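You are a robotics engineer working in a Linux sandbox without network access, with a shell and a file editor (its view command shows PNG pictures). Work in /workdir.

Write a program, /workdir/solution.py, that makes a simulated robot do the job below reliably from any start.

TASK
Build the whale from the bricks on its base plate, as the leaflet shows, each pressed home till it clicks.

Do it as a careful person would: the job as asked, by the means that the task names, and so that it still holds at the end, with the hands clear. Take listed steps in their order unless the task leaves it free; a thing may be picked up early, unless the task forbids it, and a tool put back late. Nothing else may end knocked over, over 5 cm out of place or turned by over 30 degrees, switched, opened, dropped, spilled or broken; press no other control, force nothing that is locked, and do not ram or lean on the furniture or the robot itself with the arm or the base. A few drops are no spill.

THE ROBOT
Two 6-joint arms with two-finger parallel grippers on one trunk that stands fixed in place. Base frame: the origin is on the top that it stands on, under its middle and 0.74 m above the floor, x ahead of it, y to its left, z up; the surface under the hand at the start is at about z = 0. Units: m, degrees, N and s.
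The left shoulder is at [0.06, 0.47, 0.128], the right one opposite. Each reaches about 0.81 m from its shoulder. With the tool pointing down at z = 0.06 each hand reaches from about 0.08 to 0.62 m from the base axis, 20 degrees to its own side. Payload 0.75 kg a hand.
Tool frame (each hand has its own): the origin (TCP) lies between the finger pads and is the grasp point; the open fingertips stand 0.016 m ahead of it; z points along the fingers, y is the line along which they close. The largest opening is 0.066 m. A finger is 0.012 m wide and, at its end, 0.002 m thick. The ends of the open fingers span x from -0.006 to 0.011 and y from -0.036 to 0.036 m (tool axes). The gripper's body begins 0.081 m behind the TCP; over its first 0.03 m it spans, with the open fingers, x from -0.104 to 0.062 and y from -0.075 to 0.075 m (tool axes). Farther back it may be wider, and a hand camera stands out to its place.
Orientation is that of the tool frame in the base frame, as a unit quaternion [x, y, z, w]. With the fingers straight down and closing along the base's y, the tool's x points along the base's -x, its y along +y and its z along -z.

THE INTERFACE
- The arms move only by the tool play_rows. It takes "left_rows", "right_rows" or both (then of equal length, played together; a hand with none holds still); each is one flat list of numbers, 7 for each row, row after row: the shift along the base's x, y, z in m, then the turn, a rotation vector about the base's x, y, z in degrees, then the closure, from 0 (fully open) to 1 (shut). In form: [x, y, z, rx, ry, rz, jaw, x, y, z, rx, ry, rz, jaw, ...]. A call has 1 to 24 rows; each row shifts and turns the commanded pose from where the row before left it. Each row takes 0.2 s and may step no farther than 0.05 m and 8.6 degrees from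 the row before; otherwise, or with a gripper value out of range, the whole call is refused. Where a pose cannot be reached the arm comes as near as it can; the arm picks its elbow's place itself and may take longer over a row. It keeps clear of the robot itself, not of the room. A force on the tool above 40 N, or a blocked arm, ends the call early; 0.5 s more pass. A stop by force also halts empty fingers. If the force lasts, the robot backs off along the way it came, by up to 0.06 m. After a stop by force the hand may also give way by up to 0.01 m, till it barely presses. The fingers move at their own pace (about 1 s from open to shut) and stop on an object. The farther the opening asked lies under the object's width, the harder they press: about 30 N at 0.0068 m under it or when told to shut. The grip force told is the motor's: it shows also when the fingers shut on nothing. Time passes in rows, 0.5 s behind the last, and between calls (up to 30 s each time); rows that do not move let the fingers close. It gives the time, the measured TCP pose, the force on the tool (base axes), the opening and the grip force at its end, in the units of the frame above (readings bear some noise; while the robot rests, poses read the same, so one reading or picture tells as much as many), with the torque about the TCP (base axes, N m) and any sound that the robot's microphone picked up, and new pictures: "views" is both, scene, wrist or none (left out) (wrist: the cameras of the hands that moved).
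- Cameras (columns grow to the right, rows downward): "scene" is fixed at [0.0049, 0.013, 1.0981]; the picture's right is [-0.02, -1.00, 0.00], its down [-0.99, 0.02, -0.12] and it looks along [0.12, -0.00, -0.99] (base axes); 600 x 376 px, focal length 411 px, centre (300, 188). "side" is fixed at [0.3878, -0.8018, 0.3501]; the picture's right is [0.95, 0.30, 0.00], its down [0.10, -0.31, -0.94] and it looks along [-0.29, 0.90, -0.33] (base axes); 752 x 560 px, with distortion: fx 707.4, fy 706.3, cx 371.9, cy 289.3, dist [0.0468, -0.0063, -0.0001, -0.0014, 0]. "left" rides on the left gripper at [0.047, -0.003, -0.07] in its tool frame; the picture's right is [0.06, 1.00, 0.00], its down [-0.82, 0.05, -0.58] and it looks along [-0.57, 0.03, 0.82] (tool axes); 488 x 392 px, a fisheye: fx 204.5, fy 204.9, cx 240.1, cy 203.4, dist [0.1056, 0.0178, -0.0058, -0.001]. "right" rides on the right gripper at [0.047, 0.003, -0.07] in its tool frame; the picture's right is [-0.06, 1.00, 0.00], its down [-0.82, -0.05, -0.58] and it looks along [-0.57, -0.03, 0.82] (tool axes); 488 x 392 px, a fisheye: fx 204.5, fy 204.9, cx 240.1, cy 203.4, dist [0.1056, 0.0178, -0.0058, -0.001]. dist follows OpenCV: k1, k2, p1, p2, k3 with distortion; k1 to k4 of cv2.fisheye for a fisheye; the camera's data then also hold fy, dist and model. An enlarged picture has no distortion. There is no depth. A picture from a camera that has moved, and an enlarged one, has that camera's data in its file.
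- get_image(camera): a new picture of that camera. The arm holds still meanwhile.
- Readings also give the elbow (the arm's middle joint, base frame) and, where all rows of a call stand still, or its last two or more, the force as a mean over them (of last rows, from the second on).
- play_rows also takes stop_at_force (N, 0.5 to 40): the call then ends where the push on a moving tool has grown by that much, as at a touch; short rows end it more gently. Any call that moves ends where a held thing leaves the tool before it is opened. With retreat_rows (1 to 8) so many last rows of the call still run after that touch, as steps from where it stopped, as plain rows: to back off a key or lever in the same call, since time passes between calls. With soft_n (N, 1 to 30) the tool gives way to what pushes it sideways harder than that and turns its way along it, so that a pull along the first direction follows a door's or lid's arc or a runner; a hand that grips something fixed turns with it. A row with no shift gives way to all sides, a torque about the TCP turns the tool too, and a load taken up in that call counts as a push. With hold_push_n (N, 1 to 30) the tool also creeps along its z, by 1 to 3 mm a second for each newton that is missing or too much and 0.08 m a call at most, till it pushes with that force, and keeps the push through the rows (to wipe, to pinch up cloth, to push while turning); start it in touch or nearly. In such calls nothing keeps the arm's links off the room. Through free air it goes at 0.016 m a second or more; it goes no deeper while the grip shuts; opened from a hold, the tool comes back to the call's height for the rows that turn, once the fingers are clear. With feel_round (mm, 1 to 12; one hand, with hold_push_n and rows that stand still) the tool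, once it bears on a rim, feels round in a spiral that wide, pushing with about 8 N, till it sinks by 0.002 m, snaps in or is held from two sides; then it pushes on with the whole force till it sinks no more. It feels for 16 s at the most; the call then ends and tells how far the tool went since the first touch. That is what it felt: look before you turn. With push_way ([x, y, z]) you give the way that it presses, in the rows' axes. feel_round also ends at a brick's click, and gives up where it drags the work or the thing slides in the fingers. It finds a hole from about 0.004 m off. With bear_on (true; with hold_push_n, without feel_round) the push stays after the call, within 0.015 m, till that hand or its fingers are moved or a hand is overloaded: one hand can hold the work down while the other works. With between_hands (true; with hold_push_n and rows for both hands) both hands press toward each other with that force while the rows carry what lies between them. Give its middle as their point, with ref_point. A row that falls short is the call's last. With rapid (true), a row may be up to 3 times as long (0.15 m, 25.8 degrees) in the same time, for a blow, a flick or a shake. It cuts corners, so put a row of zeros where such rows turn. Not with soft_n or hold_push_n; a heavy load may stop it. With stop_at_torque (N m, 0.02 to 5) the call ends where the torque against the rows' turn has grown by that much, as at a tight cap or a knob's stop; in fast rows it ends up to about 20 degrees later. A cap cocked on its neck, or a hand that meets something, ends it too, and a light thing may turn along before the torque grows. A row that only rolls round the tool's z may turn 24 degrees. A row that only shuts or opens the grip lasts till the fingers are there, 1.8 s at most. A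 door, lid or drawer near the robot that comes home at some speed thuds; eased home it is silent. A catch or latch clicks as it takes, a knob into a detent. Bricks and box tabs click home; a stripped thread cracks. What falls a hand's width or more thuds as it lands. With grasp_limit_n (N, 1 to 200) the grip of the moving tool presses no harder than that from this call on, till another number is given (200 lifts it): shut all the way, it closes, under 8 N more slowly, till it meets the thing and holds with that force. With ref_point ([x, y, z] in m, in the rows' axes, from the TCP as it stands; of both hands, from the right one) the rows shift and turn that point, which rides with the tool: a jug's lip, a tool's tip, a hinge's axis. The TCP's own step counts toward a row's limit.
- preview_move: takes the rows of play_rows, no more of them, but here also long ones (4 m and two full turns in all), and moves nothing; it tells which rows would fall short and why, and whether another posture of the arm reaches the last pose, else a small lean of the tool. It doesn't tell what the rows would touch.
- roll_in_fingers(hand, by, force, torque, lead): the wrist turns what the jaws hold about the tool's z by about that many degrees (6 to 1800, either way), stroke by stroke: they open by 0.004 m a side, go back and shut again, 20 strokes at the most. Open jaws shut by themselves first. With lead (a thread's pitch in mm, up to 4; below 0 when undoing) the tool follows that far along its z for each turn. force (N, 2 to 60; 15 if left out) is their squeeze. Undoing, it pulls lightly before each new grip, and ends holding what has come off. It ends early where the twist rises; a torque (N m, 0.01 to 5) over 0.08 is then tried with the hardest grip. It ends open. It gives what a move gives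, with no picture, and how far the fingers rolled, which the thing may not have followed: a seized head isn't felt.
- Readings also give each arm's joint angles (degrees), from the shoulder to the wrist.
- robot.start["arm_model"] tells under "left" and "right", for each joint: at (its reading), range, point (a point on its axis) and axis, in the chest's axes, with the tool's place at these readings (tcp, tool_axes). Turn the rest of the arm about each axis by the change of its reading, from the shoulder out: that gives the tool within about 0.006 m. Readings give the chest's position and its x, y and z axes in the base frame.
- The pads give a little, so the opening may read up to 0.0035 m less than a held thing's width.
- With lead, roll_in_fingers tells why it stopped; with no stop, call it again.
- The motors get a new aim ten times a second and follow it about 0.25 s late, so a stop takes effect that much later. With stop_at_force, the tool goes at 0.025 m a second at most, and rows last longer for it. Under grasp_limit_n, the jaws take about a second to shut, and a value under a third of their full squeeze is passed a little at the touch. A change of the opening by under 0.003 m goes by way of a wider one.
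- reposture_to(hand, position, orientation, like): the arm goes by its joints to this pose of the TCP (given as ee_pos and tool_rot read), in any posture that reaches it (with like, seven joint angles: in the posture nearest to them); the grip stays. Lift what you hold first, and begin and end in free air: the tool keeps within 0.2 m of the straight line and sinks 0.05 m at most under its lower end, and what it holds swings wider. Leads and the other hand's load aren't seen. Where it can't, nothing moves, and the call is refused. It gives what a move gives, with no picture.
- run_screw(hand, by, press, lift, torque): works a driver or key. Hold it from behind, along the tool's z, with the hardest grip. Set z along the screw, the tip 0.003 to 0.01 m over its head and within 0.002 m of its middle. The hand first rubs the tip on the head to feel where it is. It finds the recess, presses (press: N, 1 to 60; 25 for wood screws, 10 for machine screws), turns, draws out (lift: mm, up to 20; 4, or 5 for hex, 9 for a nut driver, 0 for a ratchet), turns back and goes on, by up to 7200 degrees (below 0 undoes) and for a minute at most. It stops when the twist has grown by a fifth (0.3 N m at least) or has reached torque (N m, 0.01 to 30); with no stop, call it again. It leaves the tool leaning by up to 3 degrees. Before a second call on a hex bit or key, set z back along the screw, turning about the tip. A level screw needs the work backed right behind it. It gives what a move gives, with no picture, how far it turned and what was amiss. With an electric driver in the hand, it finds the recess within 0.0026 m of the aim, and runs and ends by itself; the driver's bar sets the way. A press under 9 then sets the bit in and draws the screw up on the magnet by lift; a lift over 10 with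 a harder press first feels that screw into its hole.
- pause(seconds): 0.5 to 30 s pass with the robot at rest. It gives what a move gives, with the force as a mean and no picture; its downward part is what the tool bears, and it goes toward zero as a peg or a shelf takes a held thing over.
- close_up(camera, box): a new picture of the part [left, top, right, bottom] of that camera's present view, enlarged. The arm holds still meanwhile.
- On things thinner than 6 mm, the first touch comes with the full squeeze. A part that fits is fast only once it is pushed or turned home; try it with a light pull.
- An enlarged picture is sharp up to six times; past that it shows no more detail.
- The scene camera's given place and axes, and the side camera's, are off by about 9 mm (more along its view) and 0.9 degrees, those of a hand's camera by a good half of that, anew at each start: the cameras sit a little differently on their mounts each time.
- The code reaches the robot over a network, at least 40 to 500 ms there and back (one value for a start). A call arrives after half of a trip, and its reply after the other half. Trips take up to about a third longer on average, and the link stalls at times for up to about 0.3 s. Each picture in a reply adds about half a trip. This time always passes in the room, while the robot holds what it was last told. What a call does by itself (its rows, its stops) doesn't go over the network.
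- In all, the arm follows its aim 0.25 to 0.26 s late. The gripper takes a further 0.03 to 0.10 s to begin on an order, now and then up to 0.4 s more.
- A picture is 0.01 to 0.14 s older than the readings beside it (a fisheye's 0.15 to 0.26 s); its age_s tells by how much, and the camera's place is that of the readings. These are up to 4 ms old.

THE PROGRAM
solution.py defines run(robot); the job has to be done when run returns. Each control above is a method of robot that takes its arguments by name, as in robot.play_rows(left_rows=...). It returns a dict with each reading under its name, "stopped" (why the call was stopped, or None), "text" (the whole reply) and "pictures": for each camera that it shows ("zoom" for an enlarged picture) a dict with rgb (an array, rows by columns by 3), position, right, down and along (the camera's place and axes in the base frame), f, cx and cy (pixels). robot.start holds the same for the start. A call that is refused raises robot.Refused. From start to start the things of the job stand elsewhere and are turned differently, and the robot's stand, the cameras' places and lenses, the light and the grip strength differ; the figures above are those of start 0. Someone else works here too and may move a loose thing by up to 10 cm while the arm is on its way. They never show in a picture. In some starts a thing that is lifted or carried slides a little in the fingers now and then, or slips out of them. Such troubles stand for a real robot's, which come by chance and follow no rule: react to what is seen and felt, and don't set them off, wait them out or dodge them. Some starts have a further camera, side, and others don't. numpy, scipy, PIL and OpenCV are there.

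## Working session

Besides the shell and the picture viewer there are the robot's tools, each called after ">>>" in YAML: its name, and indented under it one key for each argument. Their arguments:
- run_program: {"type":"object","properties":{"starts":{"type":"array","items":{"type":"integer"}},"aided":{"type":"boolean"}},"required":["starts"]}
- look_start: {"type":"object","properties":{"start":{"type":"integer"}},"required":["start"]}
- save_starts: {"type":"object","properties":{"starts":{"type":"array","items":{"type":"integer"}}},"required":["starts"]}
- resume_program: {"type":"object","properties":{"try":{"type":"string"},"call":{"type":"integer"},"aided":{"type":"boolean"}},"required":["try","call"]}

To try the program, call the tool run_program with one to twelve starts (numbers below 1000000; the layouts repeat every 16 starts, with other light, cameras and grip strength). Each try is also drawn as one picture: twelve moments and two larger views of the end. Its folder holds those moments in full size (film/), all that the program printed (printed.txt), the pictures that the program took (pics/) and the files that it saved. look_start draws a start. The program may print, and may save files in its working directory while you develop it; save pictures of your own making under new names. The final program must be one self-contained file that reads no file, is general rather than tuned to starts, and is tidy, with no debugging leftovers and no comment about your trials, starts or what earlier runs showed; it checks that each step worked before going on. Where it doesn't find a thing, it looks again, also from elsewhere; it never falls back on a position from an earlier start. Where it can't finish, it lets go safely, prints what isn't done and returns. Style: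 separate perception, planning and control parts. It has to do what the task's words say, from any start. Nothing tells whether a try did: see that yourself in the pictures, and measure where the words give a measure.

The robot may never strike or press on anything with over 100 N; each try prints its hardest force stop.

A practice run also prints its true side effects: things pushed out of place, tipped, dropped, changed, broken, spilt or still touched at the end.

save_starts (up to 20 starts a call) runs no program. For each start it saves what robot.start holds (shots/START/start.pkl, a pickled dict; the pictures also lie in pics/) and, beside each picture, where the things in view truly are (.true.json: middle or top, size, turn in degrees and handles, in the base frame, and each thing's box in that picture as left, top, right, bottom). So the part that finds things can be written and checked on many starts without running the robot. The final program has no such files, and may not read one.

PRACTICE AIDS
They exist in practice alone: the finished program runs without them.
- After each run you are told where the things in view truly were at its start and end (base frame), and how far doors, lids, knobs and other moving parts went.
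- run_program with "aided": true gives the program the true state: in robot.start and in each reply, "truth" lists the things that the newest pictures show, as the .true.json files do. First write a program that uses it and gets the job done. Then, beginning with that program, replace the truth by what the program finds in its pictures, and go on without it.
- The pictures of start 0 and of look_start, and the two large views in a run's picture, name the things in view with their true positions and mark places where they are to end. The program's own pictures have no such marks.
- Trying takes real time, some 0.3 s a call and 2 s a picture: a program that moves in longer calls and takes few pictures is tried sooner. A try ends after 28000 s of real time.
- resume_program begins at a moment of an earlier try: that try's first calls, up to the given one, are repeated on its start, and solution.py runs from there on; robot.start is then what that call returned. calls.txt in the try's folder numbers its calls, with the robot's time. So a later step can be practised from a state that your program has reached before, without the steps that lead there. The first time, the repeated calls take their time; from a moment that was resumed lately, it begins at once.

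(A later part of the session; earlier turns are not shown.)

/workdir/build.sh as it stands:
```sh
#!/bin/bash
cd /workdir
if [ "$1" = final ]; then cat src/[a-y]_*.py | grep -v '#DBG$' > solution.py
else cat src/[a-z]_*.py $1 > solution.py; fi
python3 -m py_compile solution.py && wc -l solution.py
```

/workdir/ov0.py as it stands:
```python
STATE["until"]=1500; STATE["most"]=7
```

>>> run_program:
  starts: [50,59,48,51,54,56]

```text
start 50: the program ran to its end; ended at 219 s after 108 calls; force stops 0; side effects: none; picture: runs/027_start50/film.png
truly, at the start (base frame, m): light green base plate middle [0.304, 0.008, 0.013], turned 174.0 degrees; white two-by-four brick middle [0.121, 0.157, 0.012], turned 130.0 degrees; white two-by-three brick middle [0.358, 0.122, 0.02], turned 169.0 degrees; grey two-by-six building plate middle [0.14, -0.087, 0.005], turned -146.0 degrees; red two-by-two building plate middle [0.18, 0.003, 0.005], turned -161.0 degrees; blue two-by-four building plate middle [0.364, 0.479, 0.005], turned 8.0 degrees; blue two-by-four brick middle [0.092, -0.245, 0.012], turned -120.0 degrees; blue two-by-two sloped brick middle [0.169, 0.373, 0.012], turned -115.0 degrees; blue two-by-two brick middle [0.317, -0.313, 0.02], turned 30.0 degrees; grey two-by-four building plate middle [0.268, 0.155, 0.013], turned -155.0 degrees; blue two-by-two sloped brick middle [0.405, 0.371, 0.02], turned -152.0 degrees; light blue round brick middle [0.414, 0.186, 0.02], turned -172.0 degrees; white round plate middle [0.405, -0.291, 0.013], turned 135.0 degrees; building board middle [0.335, 0.02, 0.007], turned -90.0 degrees; whale leaflet middle [0.599, 0.012, 0.133], turned -92.0 degrees
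truly, at the end (base frame, m): light green base plate middle [0.304, 0.011, 0.013], turned 175.0 degrees; white two-by-four brick middle [0.273, 0.014, 0.026], turned 175.0 degrees; white two-by-three brick middle [0.358, 0.122, 0.02], turned 169.0 degrees; grey two-by-six building plate middle [0.14, -0.087, 0.005], turned -146.0 degrees; red two-by-two building plate middle [0.18, 0.003, 0.005], turned -161.0 degrees; blue two-by-four building plate middle [0.364, 0.479, 0.005], turned 8.0 degrees; blue two-by-four brick middle [0.092, -0.245, 0.012], turned -120.0 degrees; blue two-by-two sloped brick middle [0.245, 0.367, 0.02], turned -92.0 degrees; blue two-by-two brick middle [0.339, -0.308, 0.02], turned 30.0 degrees; grey two-by-four building plate middle [0.268, 0.155, 0.013], turned -154.0 degrees; blue two-by-two sloped brick middle [0.405, 0.371, 0.02], turned -152.0 degrees; light blue round brick middle [0.414, 0.186, 0.02], turned -172.0 degrees; white round plate middle [0.405, -0.291, 0.013], turned 135.0 degrees
Not placed: white 2x3 brick, grey 2x6 plate, blue 2x4 plate, red 2x2 plate, blue 2x4 brick, blue sloped brick, blue 2x2 brick, grey 2x4 plate, blue sloped brick, light blue round brick, white round plate
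clock 219.1

start 59: the program ran to its end; ended at 255 s after 103 calls; force stops 0; side effects: none; picture: runs/027_start59/film.png
truly, at the start (base frame, m): light green base plate middle [0.373, -0.017, 0.013], turned 81.0 degrees; white two-by-four brick middle [0.227, 0.176, 0.02], turned -87.0 degrees; white two-by-three brick middle [0.085, 0.117, 0.012], turned -47.0 degrees; grey two-by-six building plate middle [0.15, -0.149, 0.005], turned 145.0 degrees; red two-by-two building plate middle [0.259, 0.089, 0.013], turned 172.0 degrees; blue two-by-four building plate middle [0.215, 0.495, 0.005], turned -110.0 degrees; blue two-by-four brick middle [0.142, -0.036, 0.012], turned -22.0 degrees; blue two-by-two sloped brick middle [0.428, 0.491, 0.012], turned 25.0 degrees; blue two-by-two brick middle [0.344, -0.333, 0.02], turned -139.0 degrees; grey two-by-four building plate middle [0.319, 0.368, 0.013], turned -105.0 degrees; blue two-by-two sloped brick middle [0.299, 0.269, 0.02], turned 97.0 degrees; light blue round brick middle [0.391, 0.147, 0.02], turned 121.0 degrees; white round plate middle [0.386, -0.24, 0.013], turned -52.0 degrees; building board middle [0.335, 0.02, 0.007], turned -90.0 degrees; whale leaflet middle [0.603, 0.027, 0.133], turned -87.0 degrees
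truly, at the end (base frame, m): light green base plate middle [0.372, -0.018, 0.013], turned 81.0 degrees; white two-by-four brick middle [0.367, -0.05, 0.026], turned -99.0 degrees; white two-by-three brick middle [0.085, 0.117, 0.012], turned -47.0 degrees; grey two-by-six building plate middle [0.15, -0.149, 0.005], turned 145.0 degrees; red two-by-two building plate middle [0.259, 0.089, 0.013], turned 172.0 degrees; blue two-by-four building plate middle [0.262, 0.367, 0.013], turned 148.0 degrees; blue two-by-four brick middle [0.142, -0.036, 0.012], turned -22.0 degrees; blue two-by-two sloped brick middle [0.428, 0.491, 0.012], turned 25.0 degrees; blue two-by-two brick middle [0.344, -0.333, 0.02], turned -139.0 degrees; grey two-by-four building plate middle [0.319, 0.368, 0.013], turned -105.0 degrees; blue two-by-two sloped brick middle [0.299, 0.269, 0.02], turned 97.0 degrees; light blue round brick middle [0.375, 0.132, 0.02], turned 121.0 degrees; white round plate middle [0.386, -0.24, 0.013], turned -52.0 degrees
Not placed: white 2x3 brick, grey 2x6 plate, blue 2x4 plate, red 2x2 plate, blue 2x4 brick, blue sloped brick, blue 2x2 brick, grey 2x4 plate, blue sloped brick, light blue round brick, white round plate
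clock 254.9

start 48: the program ran to its end; ended at 226 s after 104 calls; force stops 0; side effects: none; picture: runs/027_start48/film.png
truly, at the start (base frame, m): light green base plate middle [0.243, 0.08, 0.013], turned -110.0 degrees; white two-by-four brick middle [0.048, 0.12, 0.012], turned -106.0 degrees; white two-by-three brick middle [0.362, 0.142, 0.02], turned 29.0 degrees; grey two-by-six building plate middle [0.086, -0.153, 0.005], turned -95.0 degrees; red two-by-two building plate middle [0.339, -0.309, 0.013], turned -118.0 degrees; blue two-by-four building plate middle [-0.009, 0.251, 0.005], turned -97.0 degrees; blue two-by-four brick middle [0.364, -0.056, 0.02], turned 171.0 degrees; blue two-by-two sloped brick middle [0.227, 0.47, 0.012], turned -90.0 degrees; blue two-by-two brick middle [0.184, -0.264, 0.02], turned -56.0 degrees; grey two-by-four building plate middle [0.218, 0.29, 0.013], turned -92.0 degrees; blue two-by-two sloped brick middle [0.374, 0.296, 0.02], turned -88.0 degrees; light blue round brick middle [0.062, 0.198, 0.012], turned -91.0 degrees; white round plate middle [0.118, -0.012, 0.005], turned 130.0 degrees; building board middle [0.285, 0.02, 0.007], turned -90.0 degrees; whale leaflet middle [0.557, 0.018, 0.133], turned -89.0 degrees
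truly, at the end (base frame, m): light green base plate middle [0.243, 0.081, 0.013], turned -110.0 degrees; white two-by-four brick middle [0.232, 0.051, 0.026], turned -110.0 degrees; white two-by-three brick middle [0.362, 0.142, 0.02], turned 29.0 degrees; grey two-by-six building plate middle [0.081, -0.129, 0.005], turned -95.0 degrees; red two-by-two building plate middle [0.339, -0.309, 0.013], turned -118.0 degrees; blue two-by-four building plate middle [-0.009, 0.251, 0.005], turned -97.0 degrees; blue two-by-four brick middle [0.364, -0.056, 0.02], turned 171.0 degrees; blue two-by-two sloped brick middle [0.259, 0.374, 0.02], turned -32.0 degrees; blue two-by-two brick middle [0.184, -0.264, 0.02], turned -56.0 degrees; grey two-by-four building plate middle [0.218, 0.29, 0.013], turned -92.0 degrees; blue two-by-two sloped brick middle [0.374, 0.296, 0.02], turned -88.0 degrees; light blue round brick middle [0.062, 0.198, 0.012], turned -91.0 degrees; white round plate middle [0.118, -0.012, 0.005], turned 130.0 degrees
Not placed: white 2x3 brick, grey 2x6 plate, blue 2x4 plate, red 2x2 plate, blue 2x4 brick, blue sloped brick, blue 2x2 brick, grey 2x4 plate, blue sloped brick, light blue round brick, white round plate
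clock 225.7

start 51: the program ran to its end; ended at 224 s after 104 calls; force stops 0; side effects: none; picture: runs/027_start51/film.png
truly, at the start (base frame, m): light green base plate middle [0.281, 0.034, 0.013], turned 165.0 degrees; white two-by-four brick middle [0.331, 0.247, 0.02], turned -128.0 degrees; white two-by-three brick middle [0.217, 0.252, 0.02], turned -81.0 degrees; grey two-by-six building plate middle [0.192, -0.204, 0.013], turned -83.0 degrees; red two-by-two building plate middle [0.202, -0.107, 0.013], turned -108.0 degrees; blue two-by-four building plate middle [0.275, 0.167, 0.013], turned -26.0 degrees; blue two-by-four brick middle [0.302, -0.084, 0.02], turned -81.0 degrees; blue two-by-two sloped brick middle [0.393, 0.339, 0.02], turned 162.0 degrees; blue two-by-two brick middle [0.342, 0.147, 0.02], turned 3.0 degrees; grey two-by-four building plate middle [-0.005, 0.174, 0.005], turned 119.0 degrees; blue two-by-two sloped brick middle [0.223, 0.535, 0.012], turned -113.0 degrees; light blue round brick middle [0.193, 0.188, 0.02], turned -98.0 degrees; white round plate middle [0.365, -0.23, 0.013], turned -63.0 degrees; building board middle [0.285, 0.07, 0.007], turned -90.0 degrees; whale leaflet middle [0.546, 0.051, 0.133], turned -91.0 degrees; yellow travel box middle [0.14, 0.07, -0.179], turned -90.0 degrees
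truly, at the end (base frame, m): light green base plate middle [0.281, 0.035, 0.013], turned 165.0 degrees; white two-by-four brick middle [0.311, 0.027, 0.026], turned -15.0 degrees; white two-by-three brick middle [0.216, 0.248, 0.02], turned -61.0 degrees; grey two-by-six building plate middle [0.192, -0.204, 0.013], turned -83.0 degrees; red two-by-two building plate middle [0.202, -0.107, 0.013], turned -108.0 degrees; blue two-by-four building plate middle [0.275, 0.167, 0.013], turned -26.0 degrees; blue two-by-four brick middle [0.302, -0.084, 0.02], turned -81.0 degrees; blue two-by-two sloped brick middle [0.346, 0.352, 0.02], turned 162.0 degrees; blue two-by-two brick middle [0.342, 0.147, 0.02], turned 3.0 degrees; grey two-by-four building plate middle [-0.005, 0.174, 0.005], turned 119.0 degrees; blue two-by-two sloped brick middle [0.223, 0.535, 0.012], turned -113.0 degrees; light blue round brick middle [0.193, 0.188, 0.02], turned -98.0 degrees; white round plate middle [0.365, -0.23, 0.013], turned -63.0 degrees
truly, parts that move: yellow travel box left outer wall turns from 90 (shut) to 0 (open) degrees: 0 at the start, 0 to 0 on the way, 0 at the end; yellow travel box left front ear turns from 90 (shut) to 0 (open) degrees: -0 at the start, -0 to -0 on the way, -0 at the end; yellow travel box right outer wall turns from 90 (shut) to 0 (open) degrees: 0 at the start, 0 to 0 on the way, 0 at the end; yellow travel box right front ear turns from 90 (shut) to 0 (open) degrees: -0 at the start, -0 to -0 on the way, -0 at the end
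Not placed: white 2x3 brick, grey 2x6 plate, blue 2x4 plate, red 2x2 plate, blue 2x4 brick, blue sloped brick, blue 2x2 brick, grey 2x4 plate, blue sloped brick, light blue round brick, white round plate
clock 223.7

start 54: the program ran to its end; ended at 206 s after 101 calls; force stops 0; side effects: none; picture: runs/027_start54/film.png
truly, at the start (base frame, m): light green base plate middle [0.3, -0.035, 0.013], turned -132.0 degrees; white two-by-four brick middle [0.391, 0.239, 0.02], turned 85.0 degrees; white two-by-three brick middle [0.333, 0.336, 0.02], turned 39.0 degrees; grey two-by-six building plate middle [0.325, -0.334, 0.013], turned -66.0 degrees; red two-by-two building plate middle [0.113, 0.018, 0.005], turned 35.0 degrees; blue two-by-four building plate middle [0.18, 0.051, 0.013], turned -91.0 degrees; blue two-by-four brick middle [0.179, -0.347, 0.02], turned -95.0 degrees; blue two-by-two sloped brick middle [0.254, 0.437, 0.012], turned 4.0 degrees; blue two-by-two brick middle [0.253, -0.196, 0.02], turned 25.0 degrees; grey two-by-four building plate middle [0.338, 0.156, 0.013], turned 61.0 degrees; blue two-by-two sloped brick middle [0.026, 0.232, 0.012], turned -47.0 degrees; light blue round brick middle [0.035, 0.075, 0.012], turned -90.0 degrees; white round plate middle [0.38, -0.211, 0.013], turned 83.0 degrees; building board middle [0.285, -0.03, 0.007], turned -90.0 degrees; whale leaflet middle [0.546, -0.033, 0.133], turned -92.0 degrees
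truly, at the end (base frame, m): light green base plate middle [0.3, -0.035, 0.013], turned -132.0 degrees; white two-by-four brick middle [0.279, -0.058, 0.026], turned 48.0 degrees; white two-by-three brick middle [0.333, 0.336, 0.02], turned 39.0 degrees; grey two-by-six building plate middle [0.325, -0.334, 0.013], turned -66.0 degrees; red two-by-two building plate middle [0.113, 0.018, 0.005], turned 35.0 degrees; blue two-by-four building plate middle [0.18, 0.051, 0.013], turned -91.0 degrees; blue two-by-four brick middle [0.255, -0.35, 0.02], turned -149.0 degrees; blue two-by-two sloped brick middle [0.254, 0.437, 0.012], turned 4.0 degrees; blue two-by-two brick middle [0.274, -0.19, 0.02], turned 25.0 degrees; grey two-by-four building plate middle [0.338, 0.156, 0.013], turned 61.0 degrees; blue two-by-two sloped brick middle [0.026, 0.232, 0.012], turned -47.0 degrees; light blue round brick middle [0.035, 0.075, 0.012], turned -90.0 degrees; white round plate middle [0.38, -0.211, 0.013], turned 83.0 degrees
Not placed: white 2x3 brick, grey 2x6 plate, blue 2x4 plate, red 2x2 plate, blue 2x4 brick, blue sloped brick, blue 2x2 brick, grey 2x4 plate, blue sloped brick, light blue round brick, white round plate
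clock 206.3

start 56: the program ran to its end; ended at 210 s after 86 calls; force stops 0; side effects: none; picture: runs/027_start56/film.png
truly, at the start (base frame, m): light green base plate middle [0.273, -0.027, 0.013], turned -103.0 degrees; white two-by-four brick middle [0.354, 0.139, 0.02], turned 173.0 degrees; white two-by-three brick middle [0.155, 0.104, 0.012], turned -118.0 degrees; grey two-by-six building plate middle [0.393, -0.27, 0.013], turned 67.0 degrees; red two-by-two building plate middle [0.412, -0.09, 0.013], turned 180.0 degrees; blue two-by-four building plate middle [0.38, 0.476, 0.005], turned 10.0 degrees; blue two-by-four brick middle [0.421, -0.171, 0.02], turned -28.0 degrees; blue two-by-two sloped brick middle [0.205, 0.465, 0.012], turned -179.0 degrees; blue two-by-two brick middle [0.259, -0.297, 0.02], turned -134.0 degrees; grey two-by-four building plate middle [0.406, 0.24, 0.013], turned -112.0 degrees; blue two-by-two sloped brick middle [0.239, 0.141, 0.02], turned 66.0 degrees; light blue round brick middle [0.145, 0.205, 0.012], turned 96.0 degrees; white round plate middle [0.406, -0.038, 0.013], turned 76.0 degrees; building board middle [0.335, 0.02, 0.007], turned -90.0 degrees; whale leaflet middle [0.612, 0.049, 0.133], turned -90.0 degrees
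truly, at the end (base frame, m): light green base plate middle [0.273, -0.03, 0.013], turned -103.0 degrees; white two-by-four brick middle [0.266, -0.061, 0.026], turned 77.0 degrees; white two-by-three brick middle [0.155, 0.104, 0.012], turned -118.0 degrees; grey two-by-six building plate middle [0.393, -0.27, 0.013], turned 67.0 degrees; red two-by-two building plate middle [0.412, -0.09, 0.013], turned 180.0 degrees; blue two-by-four building plate middle [0.38, 0.476, 0.005], turned 10.0 degrees; blue two-by-four brick middle [0.421, -0.171, 0.02], turned -28.0 degrees; blue two-by-two sloped brick middle [0.137, 0.036, 0.012], turned 89.0 degrees; blue two-by-two brick middle [0.259, -0.297, 0.02], turned -134.0 degrees; grey two-by-four building plate middle [0.406, 0.24, 0.013], turned -112.0 degrees; blue two-by-two sloped brick middle [0.239, 0.141, 0.02], turned 66.0 degrees; light blue round brick middle [0.122, 0.2, 0.012], turned 96.0 degrees; white round plate middle [0.406, -0.038, 0.013], turned 76.0 degrees
Not placed: white 2x3 brick, grey 2x6 plate, blue 2x4 plate, red 2x2 plate, blue 2x4 brick, blue sloped brick, blue 2x2 brick, grey 2x4 plate, blue sloped brick, light blue round brick, white round plate
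clock 209.7
```

```bash
cd /workdir; for s in 50 59 48 51 54 56; do echo "== $s"; grep -E "NEAREST|grasp|DRAG|drag|SETBACK|take |grip |trim|held|lies|press|SURE" runs/027_start$s/log.txt | grep -v '#' | cut -c1-170; done | head -150
```

```text
== 50
   73 NEAREST blue sloped brick 1.66 (170 373 -3.7 y-115 t2.2)
   83 grasp (0 0 3.5 y90 t20.0) 4
   90 take 0.81 (0.1 0.2 0.0 | 0.3 -0.4 -0.4) [-1.99 -0.48 -0.04  2.82  2.28 -1.05] leeway 20
   95 grip 31.1 (0.7 -1.2 0.4 | -0.1 -0.2 -0.1)
   96   held 0.79 slid (-0.6 0.2 0.2 | -0.2 -0.4 -0.4) at [-2.69  0.16  2.73]
  100   held 0.69 slid (-0.0 0.2 -0.1 | -0.6 -0.1 -0.4) at [-2.73  0.38  2.64]
  110   press 2 F [-4.1  1.2  7.7] click False
  151 DRAG blue 2x2 brick 1.81 (322 -313 5.2 y30 t0.8)
  151 drag part [24.15  6.47  0.  ]
  157 take 0.75 (-0.3 0.2 -1.3 | -0.2 0.1 -0.1) [ 0.    0.08  0.28 -0.84 -1.   -1.17] leeway 167
  164   drag miss (2.6 1.3 0.2 | 0.2 -0.6 -0.2) [-6.7 -2.2  4.3]
  184 take 0.67 (0.6 0.1 0.0 | 0.4 -0.3 0.1) [-1.98 -0.53  0.06  2.92  2.32 -1.51] leeway 155
  188 grip 30.8 (-0.3 0.2 -0.2 | -0.1 -0.3 0.0)
  190   held 0.60 slid (0.9 0.1 -0.1 | -0.3 0.5 0.1) at [1.16 0.14 8.31]
  193   held 0.66 slid (0.0 0.1 -0.2 | -0.3 -0.1 -0.1) at [1.2  0.28 8.13]
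  193 lies (1.9 -1.7 17.1 | -0.3 -0.3 -1.1) aside 2.99
  197   held 0.67 slid (0.0 -0.0 -0.0 | 0.0 -0.0 0.1) at [1.21 0.25 8.13]
  197 lies (0.4 -0.6 9.5 | 0.2 0.0 0.0) aside 0.71
  200   held 0.67 slid (-0.0 0.0 -0.0 | -0.1 -0.0 -0.0) at [1.16 0.3  8.11]
  200 lies (-0.5 1.0 4.4 | 0.2 0.1 0.1) aside 1.14
  202   held 0.66 slid (0.0 -0.0 0.0 | 0.0 0.1 -0.0) at [1.18 0.3  8.12]
  202 lies (-0.9 0.9 4.4 | 0.1 0.1 0.0) aside 1.29
  205   held 0.66 slid (-0.0 0.0 0.0 | -0.0 -0.0 0.0) at [1.16 0.3  8.14]
  205 lies (0.0 -0.1 3.7 | -0.3 -0.2 0.0) aside 0.09
  208   press 29 F [-1.9  5.  27.9] click True
  212 lies (0.0 -0.1 0.5 | -0.2 0.0 -0.1) aside 0.17
  212 SURE 0.66 gap 0.5 click True
== 59
   88 NEAREST blue 2x4 plate 1.89 (215 497 -10.8 y69 t1.8)
  102 grasp (20 0 3.5 y-0 t20.0) 3
  112 take 0.68 (0.8 0.5 -0.2 | 0.1 -0.3 0.2) [ 0.43  0.01  0.41 -3.76  2.83  1.42] leeway 2
  116 grip 30.9 (1.1 0.7 0.4 | 0.1 -0.3 -0.1)
  118   held 0.65 slid (0.2 0.1 -0.1 | -0.9 0.2 -0.9) at [16.65  0.09  9.17]
  126   held 0.61 slid (-0.1 -0.0 0.2 | 0.1 0.5 0.1) at [16.56  0.09  9.39]
  133   press 2 F [-1.5  1.4  2.7] click False
  142 DRAG light blue round brick 1.63 (386 150 8.4 y32 t0.5)
  142 drag part [-17.68 -17.68   0.  ]
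  149 take 0.69 (0.2 -0.5 0.0 | -0.3 0.1 0.2) [ 0.43  0.32 -0.24 -3.74  3.34  1.79] leeway 307
  158   drag miss (-2.5 -1.4 -0.5 | -0.2 0.1 -0.3) [2.  0.9 3.1]
  174 take 0.65 (0.4 -0.2 -0.6 | 0.3 -0.0 -0.0) [ 0.43  0.31 -0.22 -3.83  3.36  1.71] leeway 176
  179 grip 30.5 (-0.3 0.0 -0.7 | -0.1 0.2 -0.1)
  181   held 0.59 slid (-1.2 0.1 -0.1 | 0.0 0.0 0.1) at [-1.17  0.06  8.85]
  186   held 0.56 slid (-0.1 -0.0 0.1 | 0.0 -0.2 -0.1) at [-1.29  0.03  8.97]
  194   press 2 F [-1.4  3.4  7.3] click False
  219 take 0.62 (-0.1 -0.5 0.5 | 0.3 -0.1 -0.0) [ 0.35 -0.11  0.2  -1.12  0.25  0.52] leeway 392
  224 grip 30.3 (-1.5 -0.5 0.9 | -0.1 0.2 0.2)
  226   held 0.56 slid (-1.2 0.2 0.3 | -0.4 -0.1 0.1) at [-0.6   0.18  7.66]
  231   held 0.59 slid (0.0 -0.4 2.6 | 1.3 -0.2 0.2) at [-0.6  -0.24 10.21]
  231 lies (1.4 -1.4 19.6 | -0.7 0.0 -0.3) aside 2.06
  235   held 0.58 slid (-0.0 0.0 -0.1 | -0.2 -0.1 0.0) at [-0.61 -0.19 10.11]
  235 lies (0.6 2.1 8.0 | 0.0 -0.1 0.1) aside 2.23
  239   held 0.59 slid (-0.0 0.0 -0.0 | 0.1 -0.0 -0.0) at [-0.61 -0.18 10.1 ]
  239 lies (-0.1 -0.1 3.9 | -0.5 0.3 -0.0) aside 0.17
  243   press 29 F [ 1.6  1.8 30.6] click True
  248 lies (0.3 0.1 0.6 | 0.2 -0.5 0.0) aside 0.34
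  248 SURE 0.63 gap 0.9 click True
== 48
   74 NEAREST blue sloped brick 1.65 (223 477 -1.6 y-91 t0.4)
   85 grasp (0 0 2.8 y90 t0.0) 2
   92 take 0.76 (-0.2 0.2 1.9 | -0.3 0.2 -0.1) [ 1.03  0.07  0.49 -3.09  1.36  2.52] leeway 24
   96 grip 31.0 (-1.1 0.4 0.4 | 0.2 -0.0 0.4)
   98   held 0.71 slid (-0.5 0.2 0.3 | 0.1 0.5 0.2) at [0.61 0.21 2.76]
  104   held 0.56 slid (-0.4 -0.3 0.6 | 1.1 0.4 0.7) at [ 0.24 -0.06  3.34]
  109   press 2 F [-2.9  1.7  2.9] click False
  123 DRAG grey 2x6 plate 2.16 (86 -154 -0.2 y87 t0.4)
  123 drag part [-6.47 24.15  0.  ]
  131 take 0.71 (-0.6 -0.5 0.5 | 0.2 -0.2 0.1) [ 2.17  0.34  0.46 -4.14 -1.17  2.17] leeway 178
  138   drag miss (-1.0 1.0 -0.1 | 0.2 0.2 0.3) [ 0.9 -7.3  5.1]
  163 take 0.62 (0.3 -0.2 -0.5 | 0.1 0.8 -0.0) [ 1.03  0.38  0.01 -3.17  1.49  2.72] leeway 140
  167 grip 30.4 (0.0 -0.3 0.4 | 0.1 0.1 0.0)
  169   held 0.59 slid (-0.2 -0.1 0.1 | 0.4 -0.1 0.1) at [ 2.46 -0.06  8.17]
  173   held 0.51 slid (0.0 -0.1 0.2 | 0.3 0.2 0.2) at [ 2.47 -0.16  8.36]
  180   press 2 F [0.4 6.1 6.5] click False
  195 take 0.63 (-0.2 0.2 -0.2 | 0.1 -0.2 -0.0) [ 1.03  0.33  0.15 -3.27  1.4   1.78] leeway 216
  199 grip 30.7 (0.4 -0.7 0.7 | -0.4 -0.0 0.2)
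  200   held 0.63 slid (-0.2 0.1 0.6 | -0.2 0.1 0.1) at [-1.01  0.14  8.08]
  204   held 0.53 slid (0.2 0.0 -0.2 | 0.1 0.5 -0.1) at [-0.79  0.15  7.89]
  204 lies (5.1 -3.3 18.4 | 0.4 -0.8 0.1) aside 6.07
  207   held 0.53 slid (-0.0 -0.0 -0.0 | -0.1 -0.0 0.0) at [-0.8   0.14  7.88]
  207 lies (-2.4 -2.4 9.6 | -0.4 0.3 0.0) aside 3.37
  210   held 0.53 slid (0.0 0.0 -0.1 | 0.1 -0.1 -0.0) at [-0.78  0.14  7.83]
  210 lies (0.3 -0.0 3.8 | 0.6 -0.7 0.0) aside 0.28
  213   press 29 F [-1.2  0.5 28. ] click True
  218 lies (-0.1 0.1 0.4 | 0.1 0.1 -0.0) aside 0.15
  218 SURE 0.54 gap 0.5 click True
== 51
   73 NEAREST white 2x3 brick 1.76 (221 254 7.3 y100 t0.5)
   85 grasp (0 0 8.2 y180 t0.0) 0
   91 take 0.71 (-0.7 -0.2 0.1 | 0.2 -0.2 -0.1) [-0.51 -0.1   0.3  -0.07 -0.39  0.57] leeway 110
   95 grip 30.6 (1.2 0.4 0.3 | -0.1 0.0 0.3)
   96   held 0.65 slid (-0.6 0.1 -0.3 | -0.2 0.1 0.3) at [-0.47  0.08  7.64]
  100   held 0.57 slid (-0.0 0.1 0.1 | -0.1 -0.0 -0.1) at [-0.48  0.19  7.71]
  104   press 2 F [-0.4  2.8  5. ] click False
  112 DRAG blue sloped brick 1.57 (397 341 7.5 y163 t0.8)
  112 drag part [-48.3   12.94   0.  ]
  120 take 0.73 (-0.6 4.0 -1.0 | 0.5 0.2 0.2) [-0.51 -0.06  0.22  0.02 -0.37  0.53] leeway 192
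  128   drag miss (-1.1 0.6 -0.1 | 0.4 0.3 0.1) [ 5.9 -2.3 -0.1]
  193 take 0.63 (-0.6 -0.1 0.0 | 0.4 -0.4 -0.0) [-0.51 -0.06  0.17  0.14 -0.39  0.5 ] leeway 174
  197 grip 30.5 (-1.6 -0.5 -0.8 | 0.1 0.1 -0.1)
  198   held 0.66 slid (-0.5 0.1 -0.3 | -0.1 0.3 0.0) at [-1.88  0.05  8.73]
  205   held 0.69 slid (0.0 0.1 -0.0 | -0.2 -0.2 -0.1) at [-1.86  0.18  8.71]
  205 lies (-0.5 0.4 18.1 | -0.4 0.2 -1.9) aside 1.46
  208   held 0.63 slid (-0.0 0.1 -0.1 | -0.4 -0.1 -0.0) at [-1.9   0.28  8.65]
  208 lies (-1.0 -0.7 7.3 | -0.3 0.1 0.3) aside 1.35
  211   held 0.58 slid (-0.1 -0.0 0.0 | 0.2 -0.1 0.0) at [-1.96  0.25  8.67]
  211 lies (-0.0 -0.2 3.5 | -0.3 -0.1 0.1) aside 0.25
  214   press 29 F [-2.4  3.  29.8] click True
  218 lies (-0.1 0.0 0.4 | 0.1 0.1 0.0) aside 0.13
  218 SURE 0.64 gap 0.4 click True
== 54
   65 NEAREST blue 2x4 brick 1.80 (180 -354 3.1 y84 t0.3)
   70 grasp (20 0 8.2 y-0 t0.0) 1
   78 take 0.63 (0.2 -0.3 0.1 | 0.0 0.2 -0.0) [ 0.59 -0.12  0.46 -2.18 -0.19  0.99] leeway 19
   81 grip 30.5 (-0.5 0.8 0.5 | 0.1 0.0 -0.0)
   83   held 0.65 slid (1.5 0.2 -0.1 | -0.3 0.2 0.2) at [20.49  0.18  7.64]
   88   held 0.57 slid (0.0 -0.2 0.0 | 0.6 0.1 -0.0) at [20.53 -0.04  7.64]
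   92   press 2 F [-0.4  0.   3.3] click False
   99 DRAG blue 2x2 brick 1.73 (256 -198 7.0 y24 t0.7)
   99 drag part [24.15  6.47  0.  ]
  105 take 0.72 (-1.5 1.6 -0.7 | -0.2 0.3 -0.2) [ 0.59  0.07  0.12 -2.23 -0.06  1.01] leeway 197
  113   drag miss (2.9 -0.5 0.0 | 0.3 -0.2 -0.1) [-5.2 -4.9  4.3]
  133 take 0.63 (0.1 -0.1 -0.4 | 0.0 0.3 -0.1) [ 0.63  0.    0.32 -1.15  0.15 -0.05] leeway 225
  137 grip 30.5 (0.2 1.7 0.8 | 0.2 0.1 0.2)
  138   held 0.65 slid (-1.1 0.0 -0.1 | 0.3 -0.3 0.1) at [0.67 0.01 7.32]
  143   held 0.57 slid (0.1 -0.1 -0.1 | 0.1 0.1 -0.1) at [ 0.73 -0.07  7.26]
  151   held 0.62 slid (0.0 0.1 0.2 | -0.2 0.3 -0.0) at [0.74 0.07 7.42]
  155   press 2 F [-0.2  1.   5.3] click False
  180 take 0.62 (0.3 -0.2 -1.3 | -0.0 0.2 -0.1) [ 0.6   0.09  0.06 -2.25 -0.09  1.14] leeway 402
  183 grip 30.6 (-0.3 0.6 0.3 | 0.2 -0.3 0.1)
  185   held 0.67 slid (1.9 -0.2 -1.2 | 0.2 0.5 0.4) at [ 1.42 -0.2   6.75]
  188   held 0.60 slid (-0.1 0.0 3.3 | -0.1 -0.8 0.1) at [ 1.34 -0.17 10.03]
  188 lies (0.4 2.9 17.3 | 0.3 -1.1 -0.0) aside 2.89
  191   held 0.58 slid (-0.0 -0.0 0.0 | 0.0 -0.1 0.0) at [ 1.29 -0.19 10.08]
  191 lies (0.7 1.5 9.3 | 0.0 -0.5 -0.0) aside 1.65
  194   held 0.61 slid (-0.0 -0.0 -0.0 | 0.0 -0.1 0.1) at [ 1.25 -0.22 10.06]
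  194 lies (-0.1 -0.2 3.7 | -0.7 -0.2 -0.1) aside 0.26
  197   press 29 F [-1.6 -3.4 27.5] click True
  200 lies (-0.0 0.1 0.3 | 0.1 0.0 -0.0) aside 0.16
  200 SURE 0.61 gap 0.4 click True
== 56
   88 NEAREST blue sloped brick 1.67 (210 462 -0.1 y-179 t0.9)
   98 grasp (0 0 8.2 y180 t0.0) 0
  106 take 0.78 (0.2 0.3 0.1 | 0.1 -0.2 0.4) [-0.6  -0.2   0.13  0.21  0.47 -0.57] leeway 6
  111 grip 30.3 (-0.0 -0.5 -1.3 | 0.2 0.0 0.3)
  112   held 0.73 slid (-0.4 0.2 -0.1 | -0.2 -0.1 0.0) at [-0.36  0.2   9.42]
  121   held 0.66 slid (-0.1 -0.0 0.4 | 0.4 0.9 -0.0) at [-0.48  0.18  9.86]
  127   press 2 F [-0.3  3.2  6.2] click False
  136 DRAG light blue round brick 1.61 (144 199 0.4 y7 t1.1)
  136 drag part [-24.15  -6.47   0.  ]
```

```bash
cd /workdir && ./build.sh ov0.py
```

```text
2519 solution.py
```

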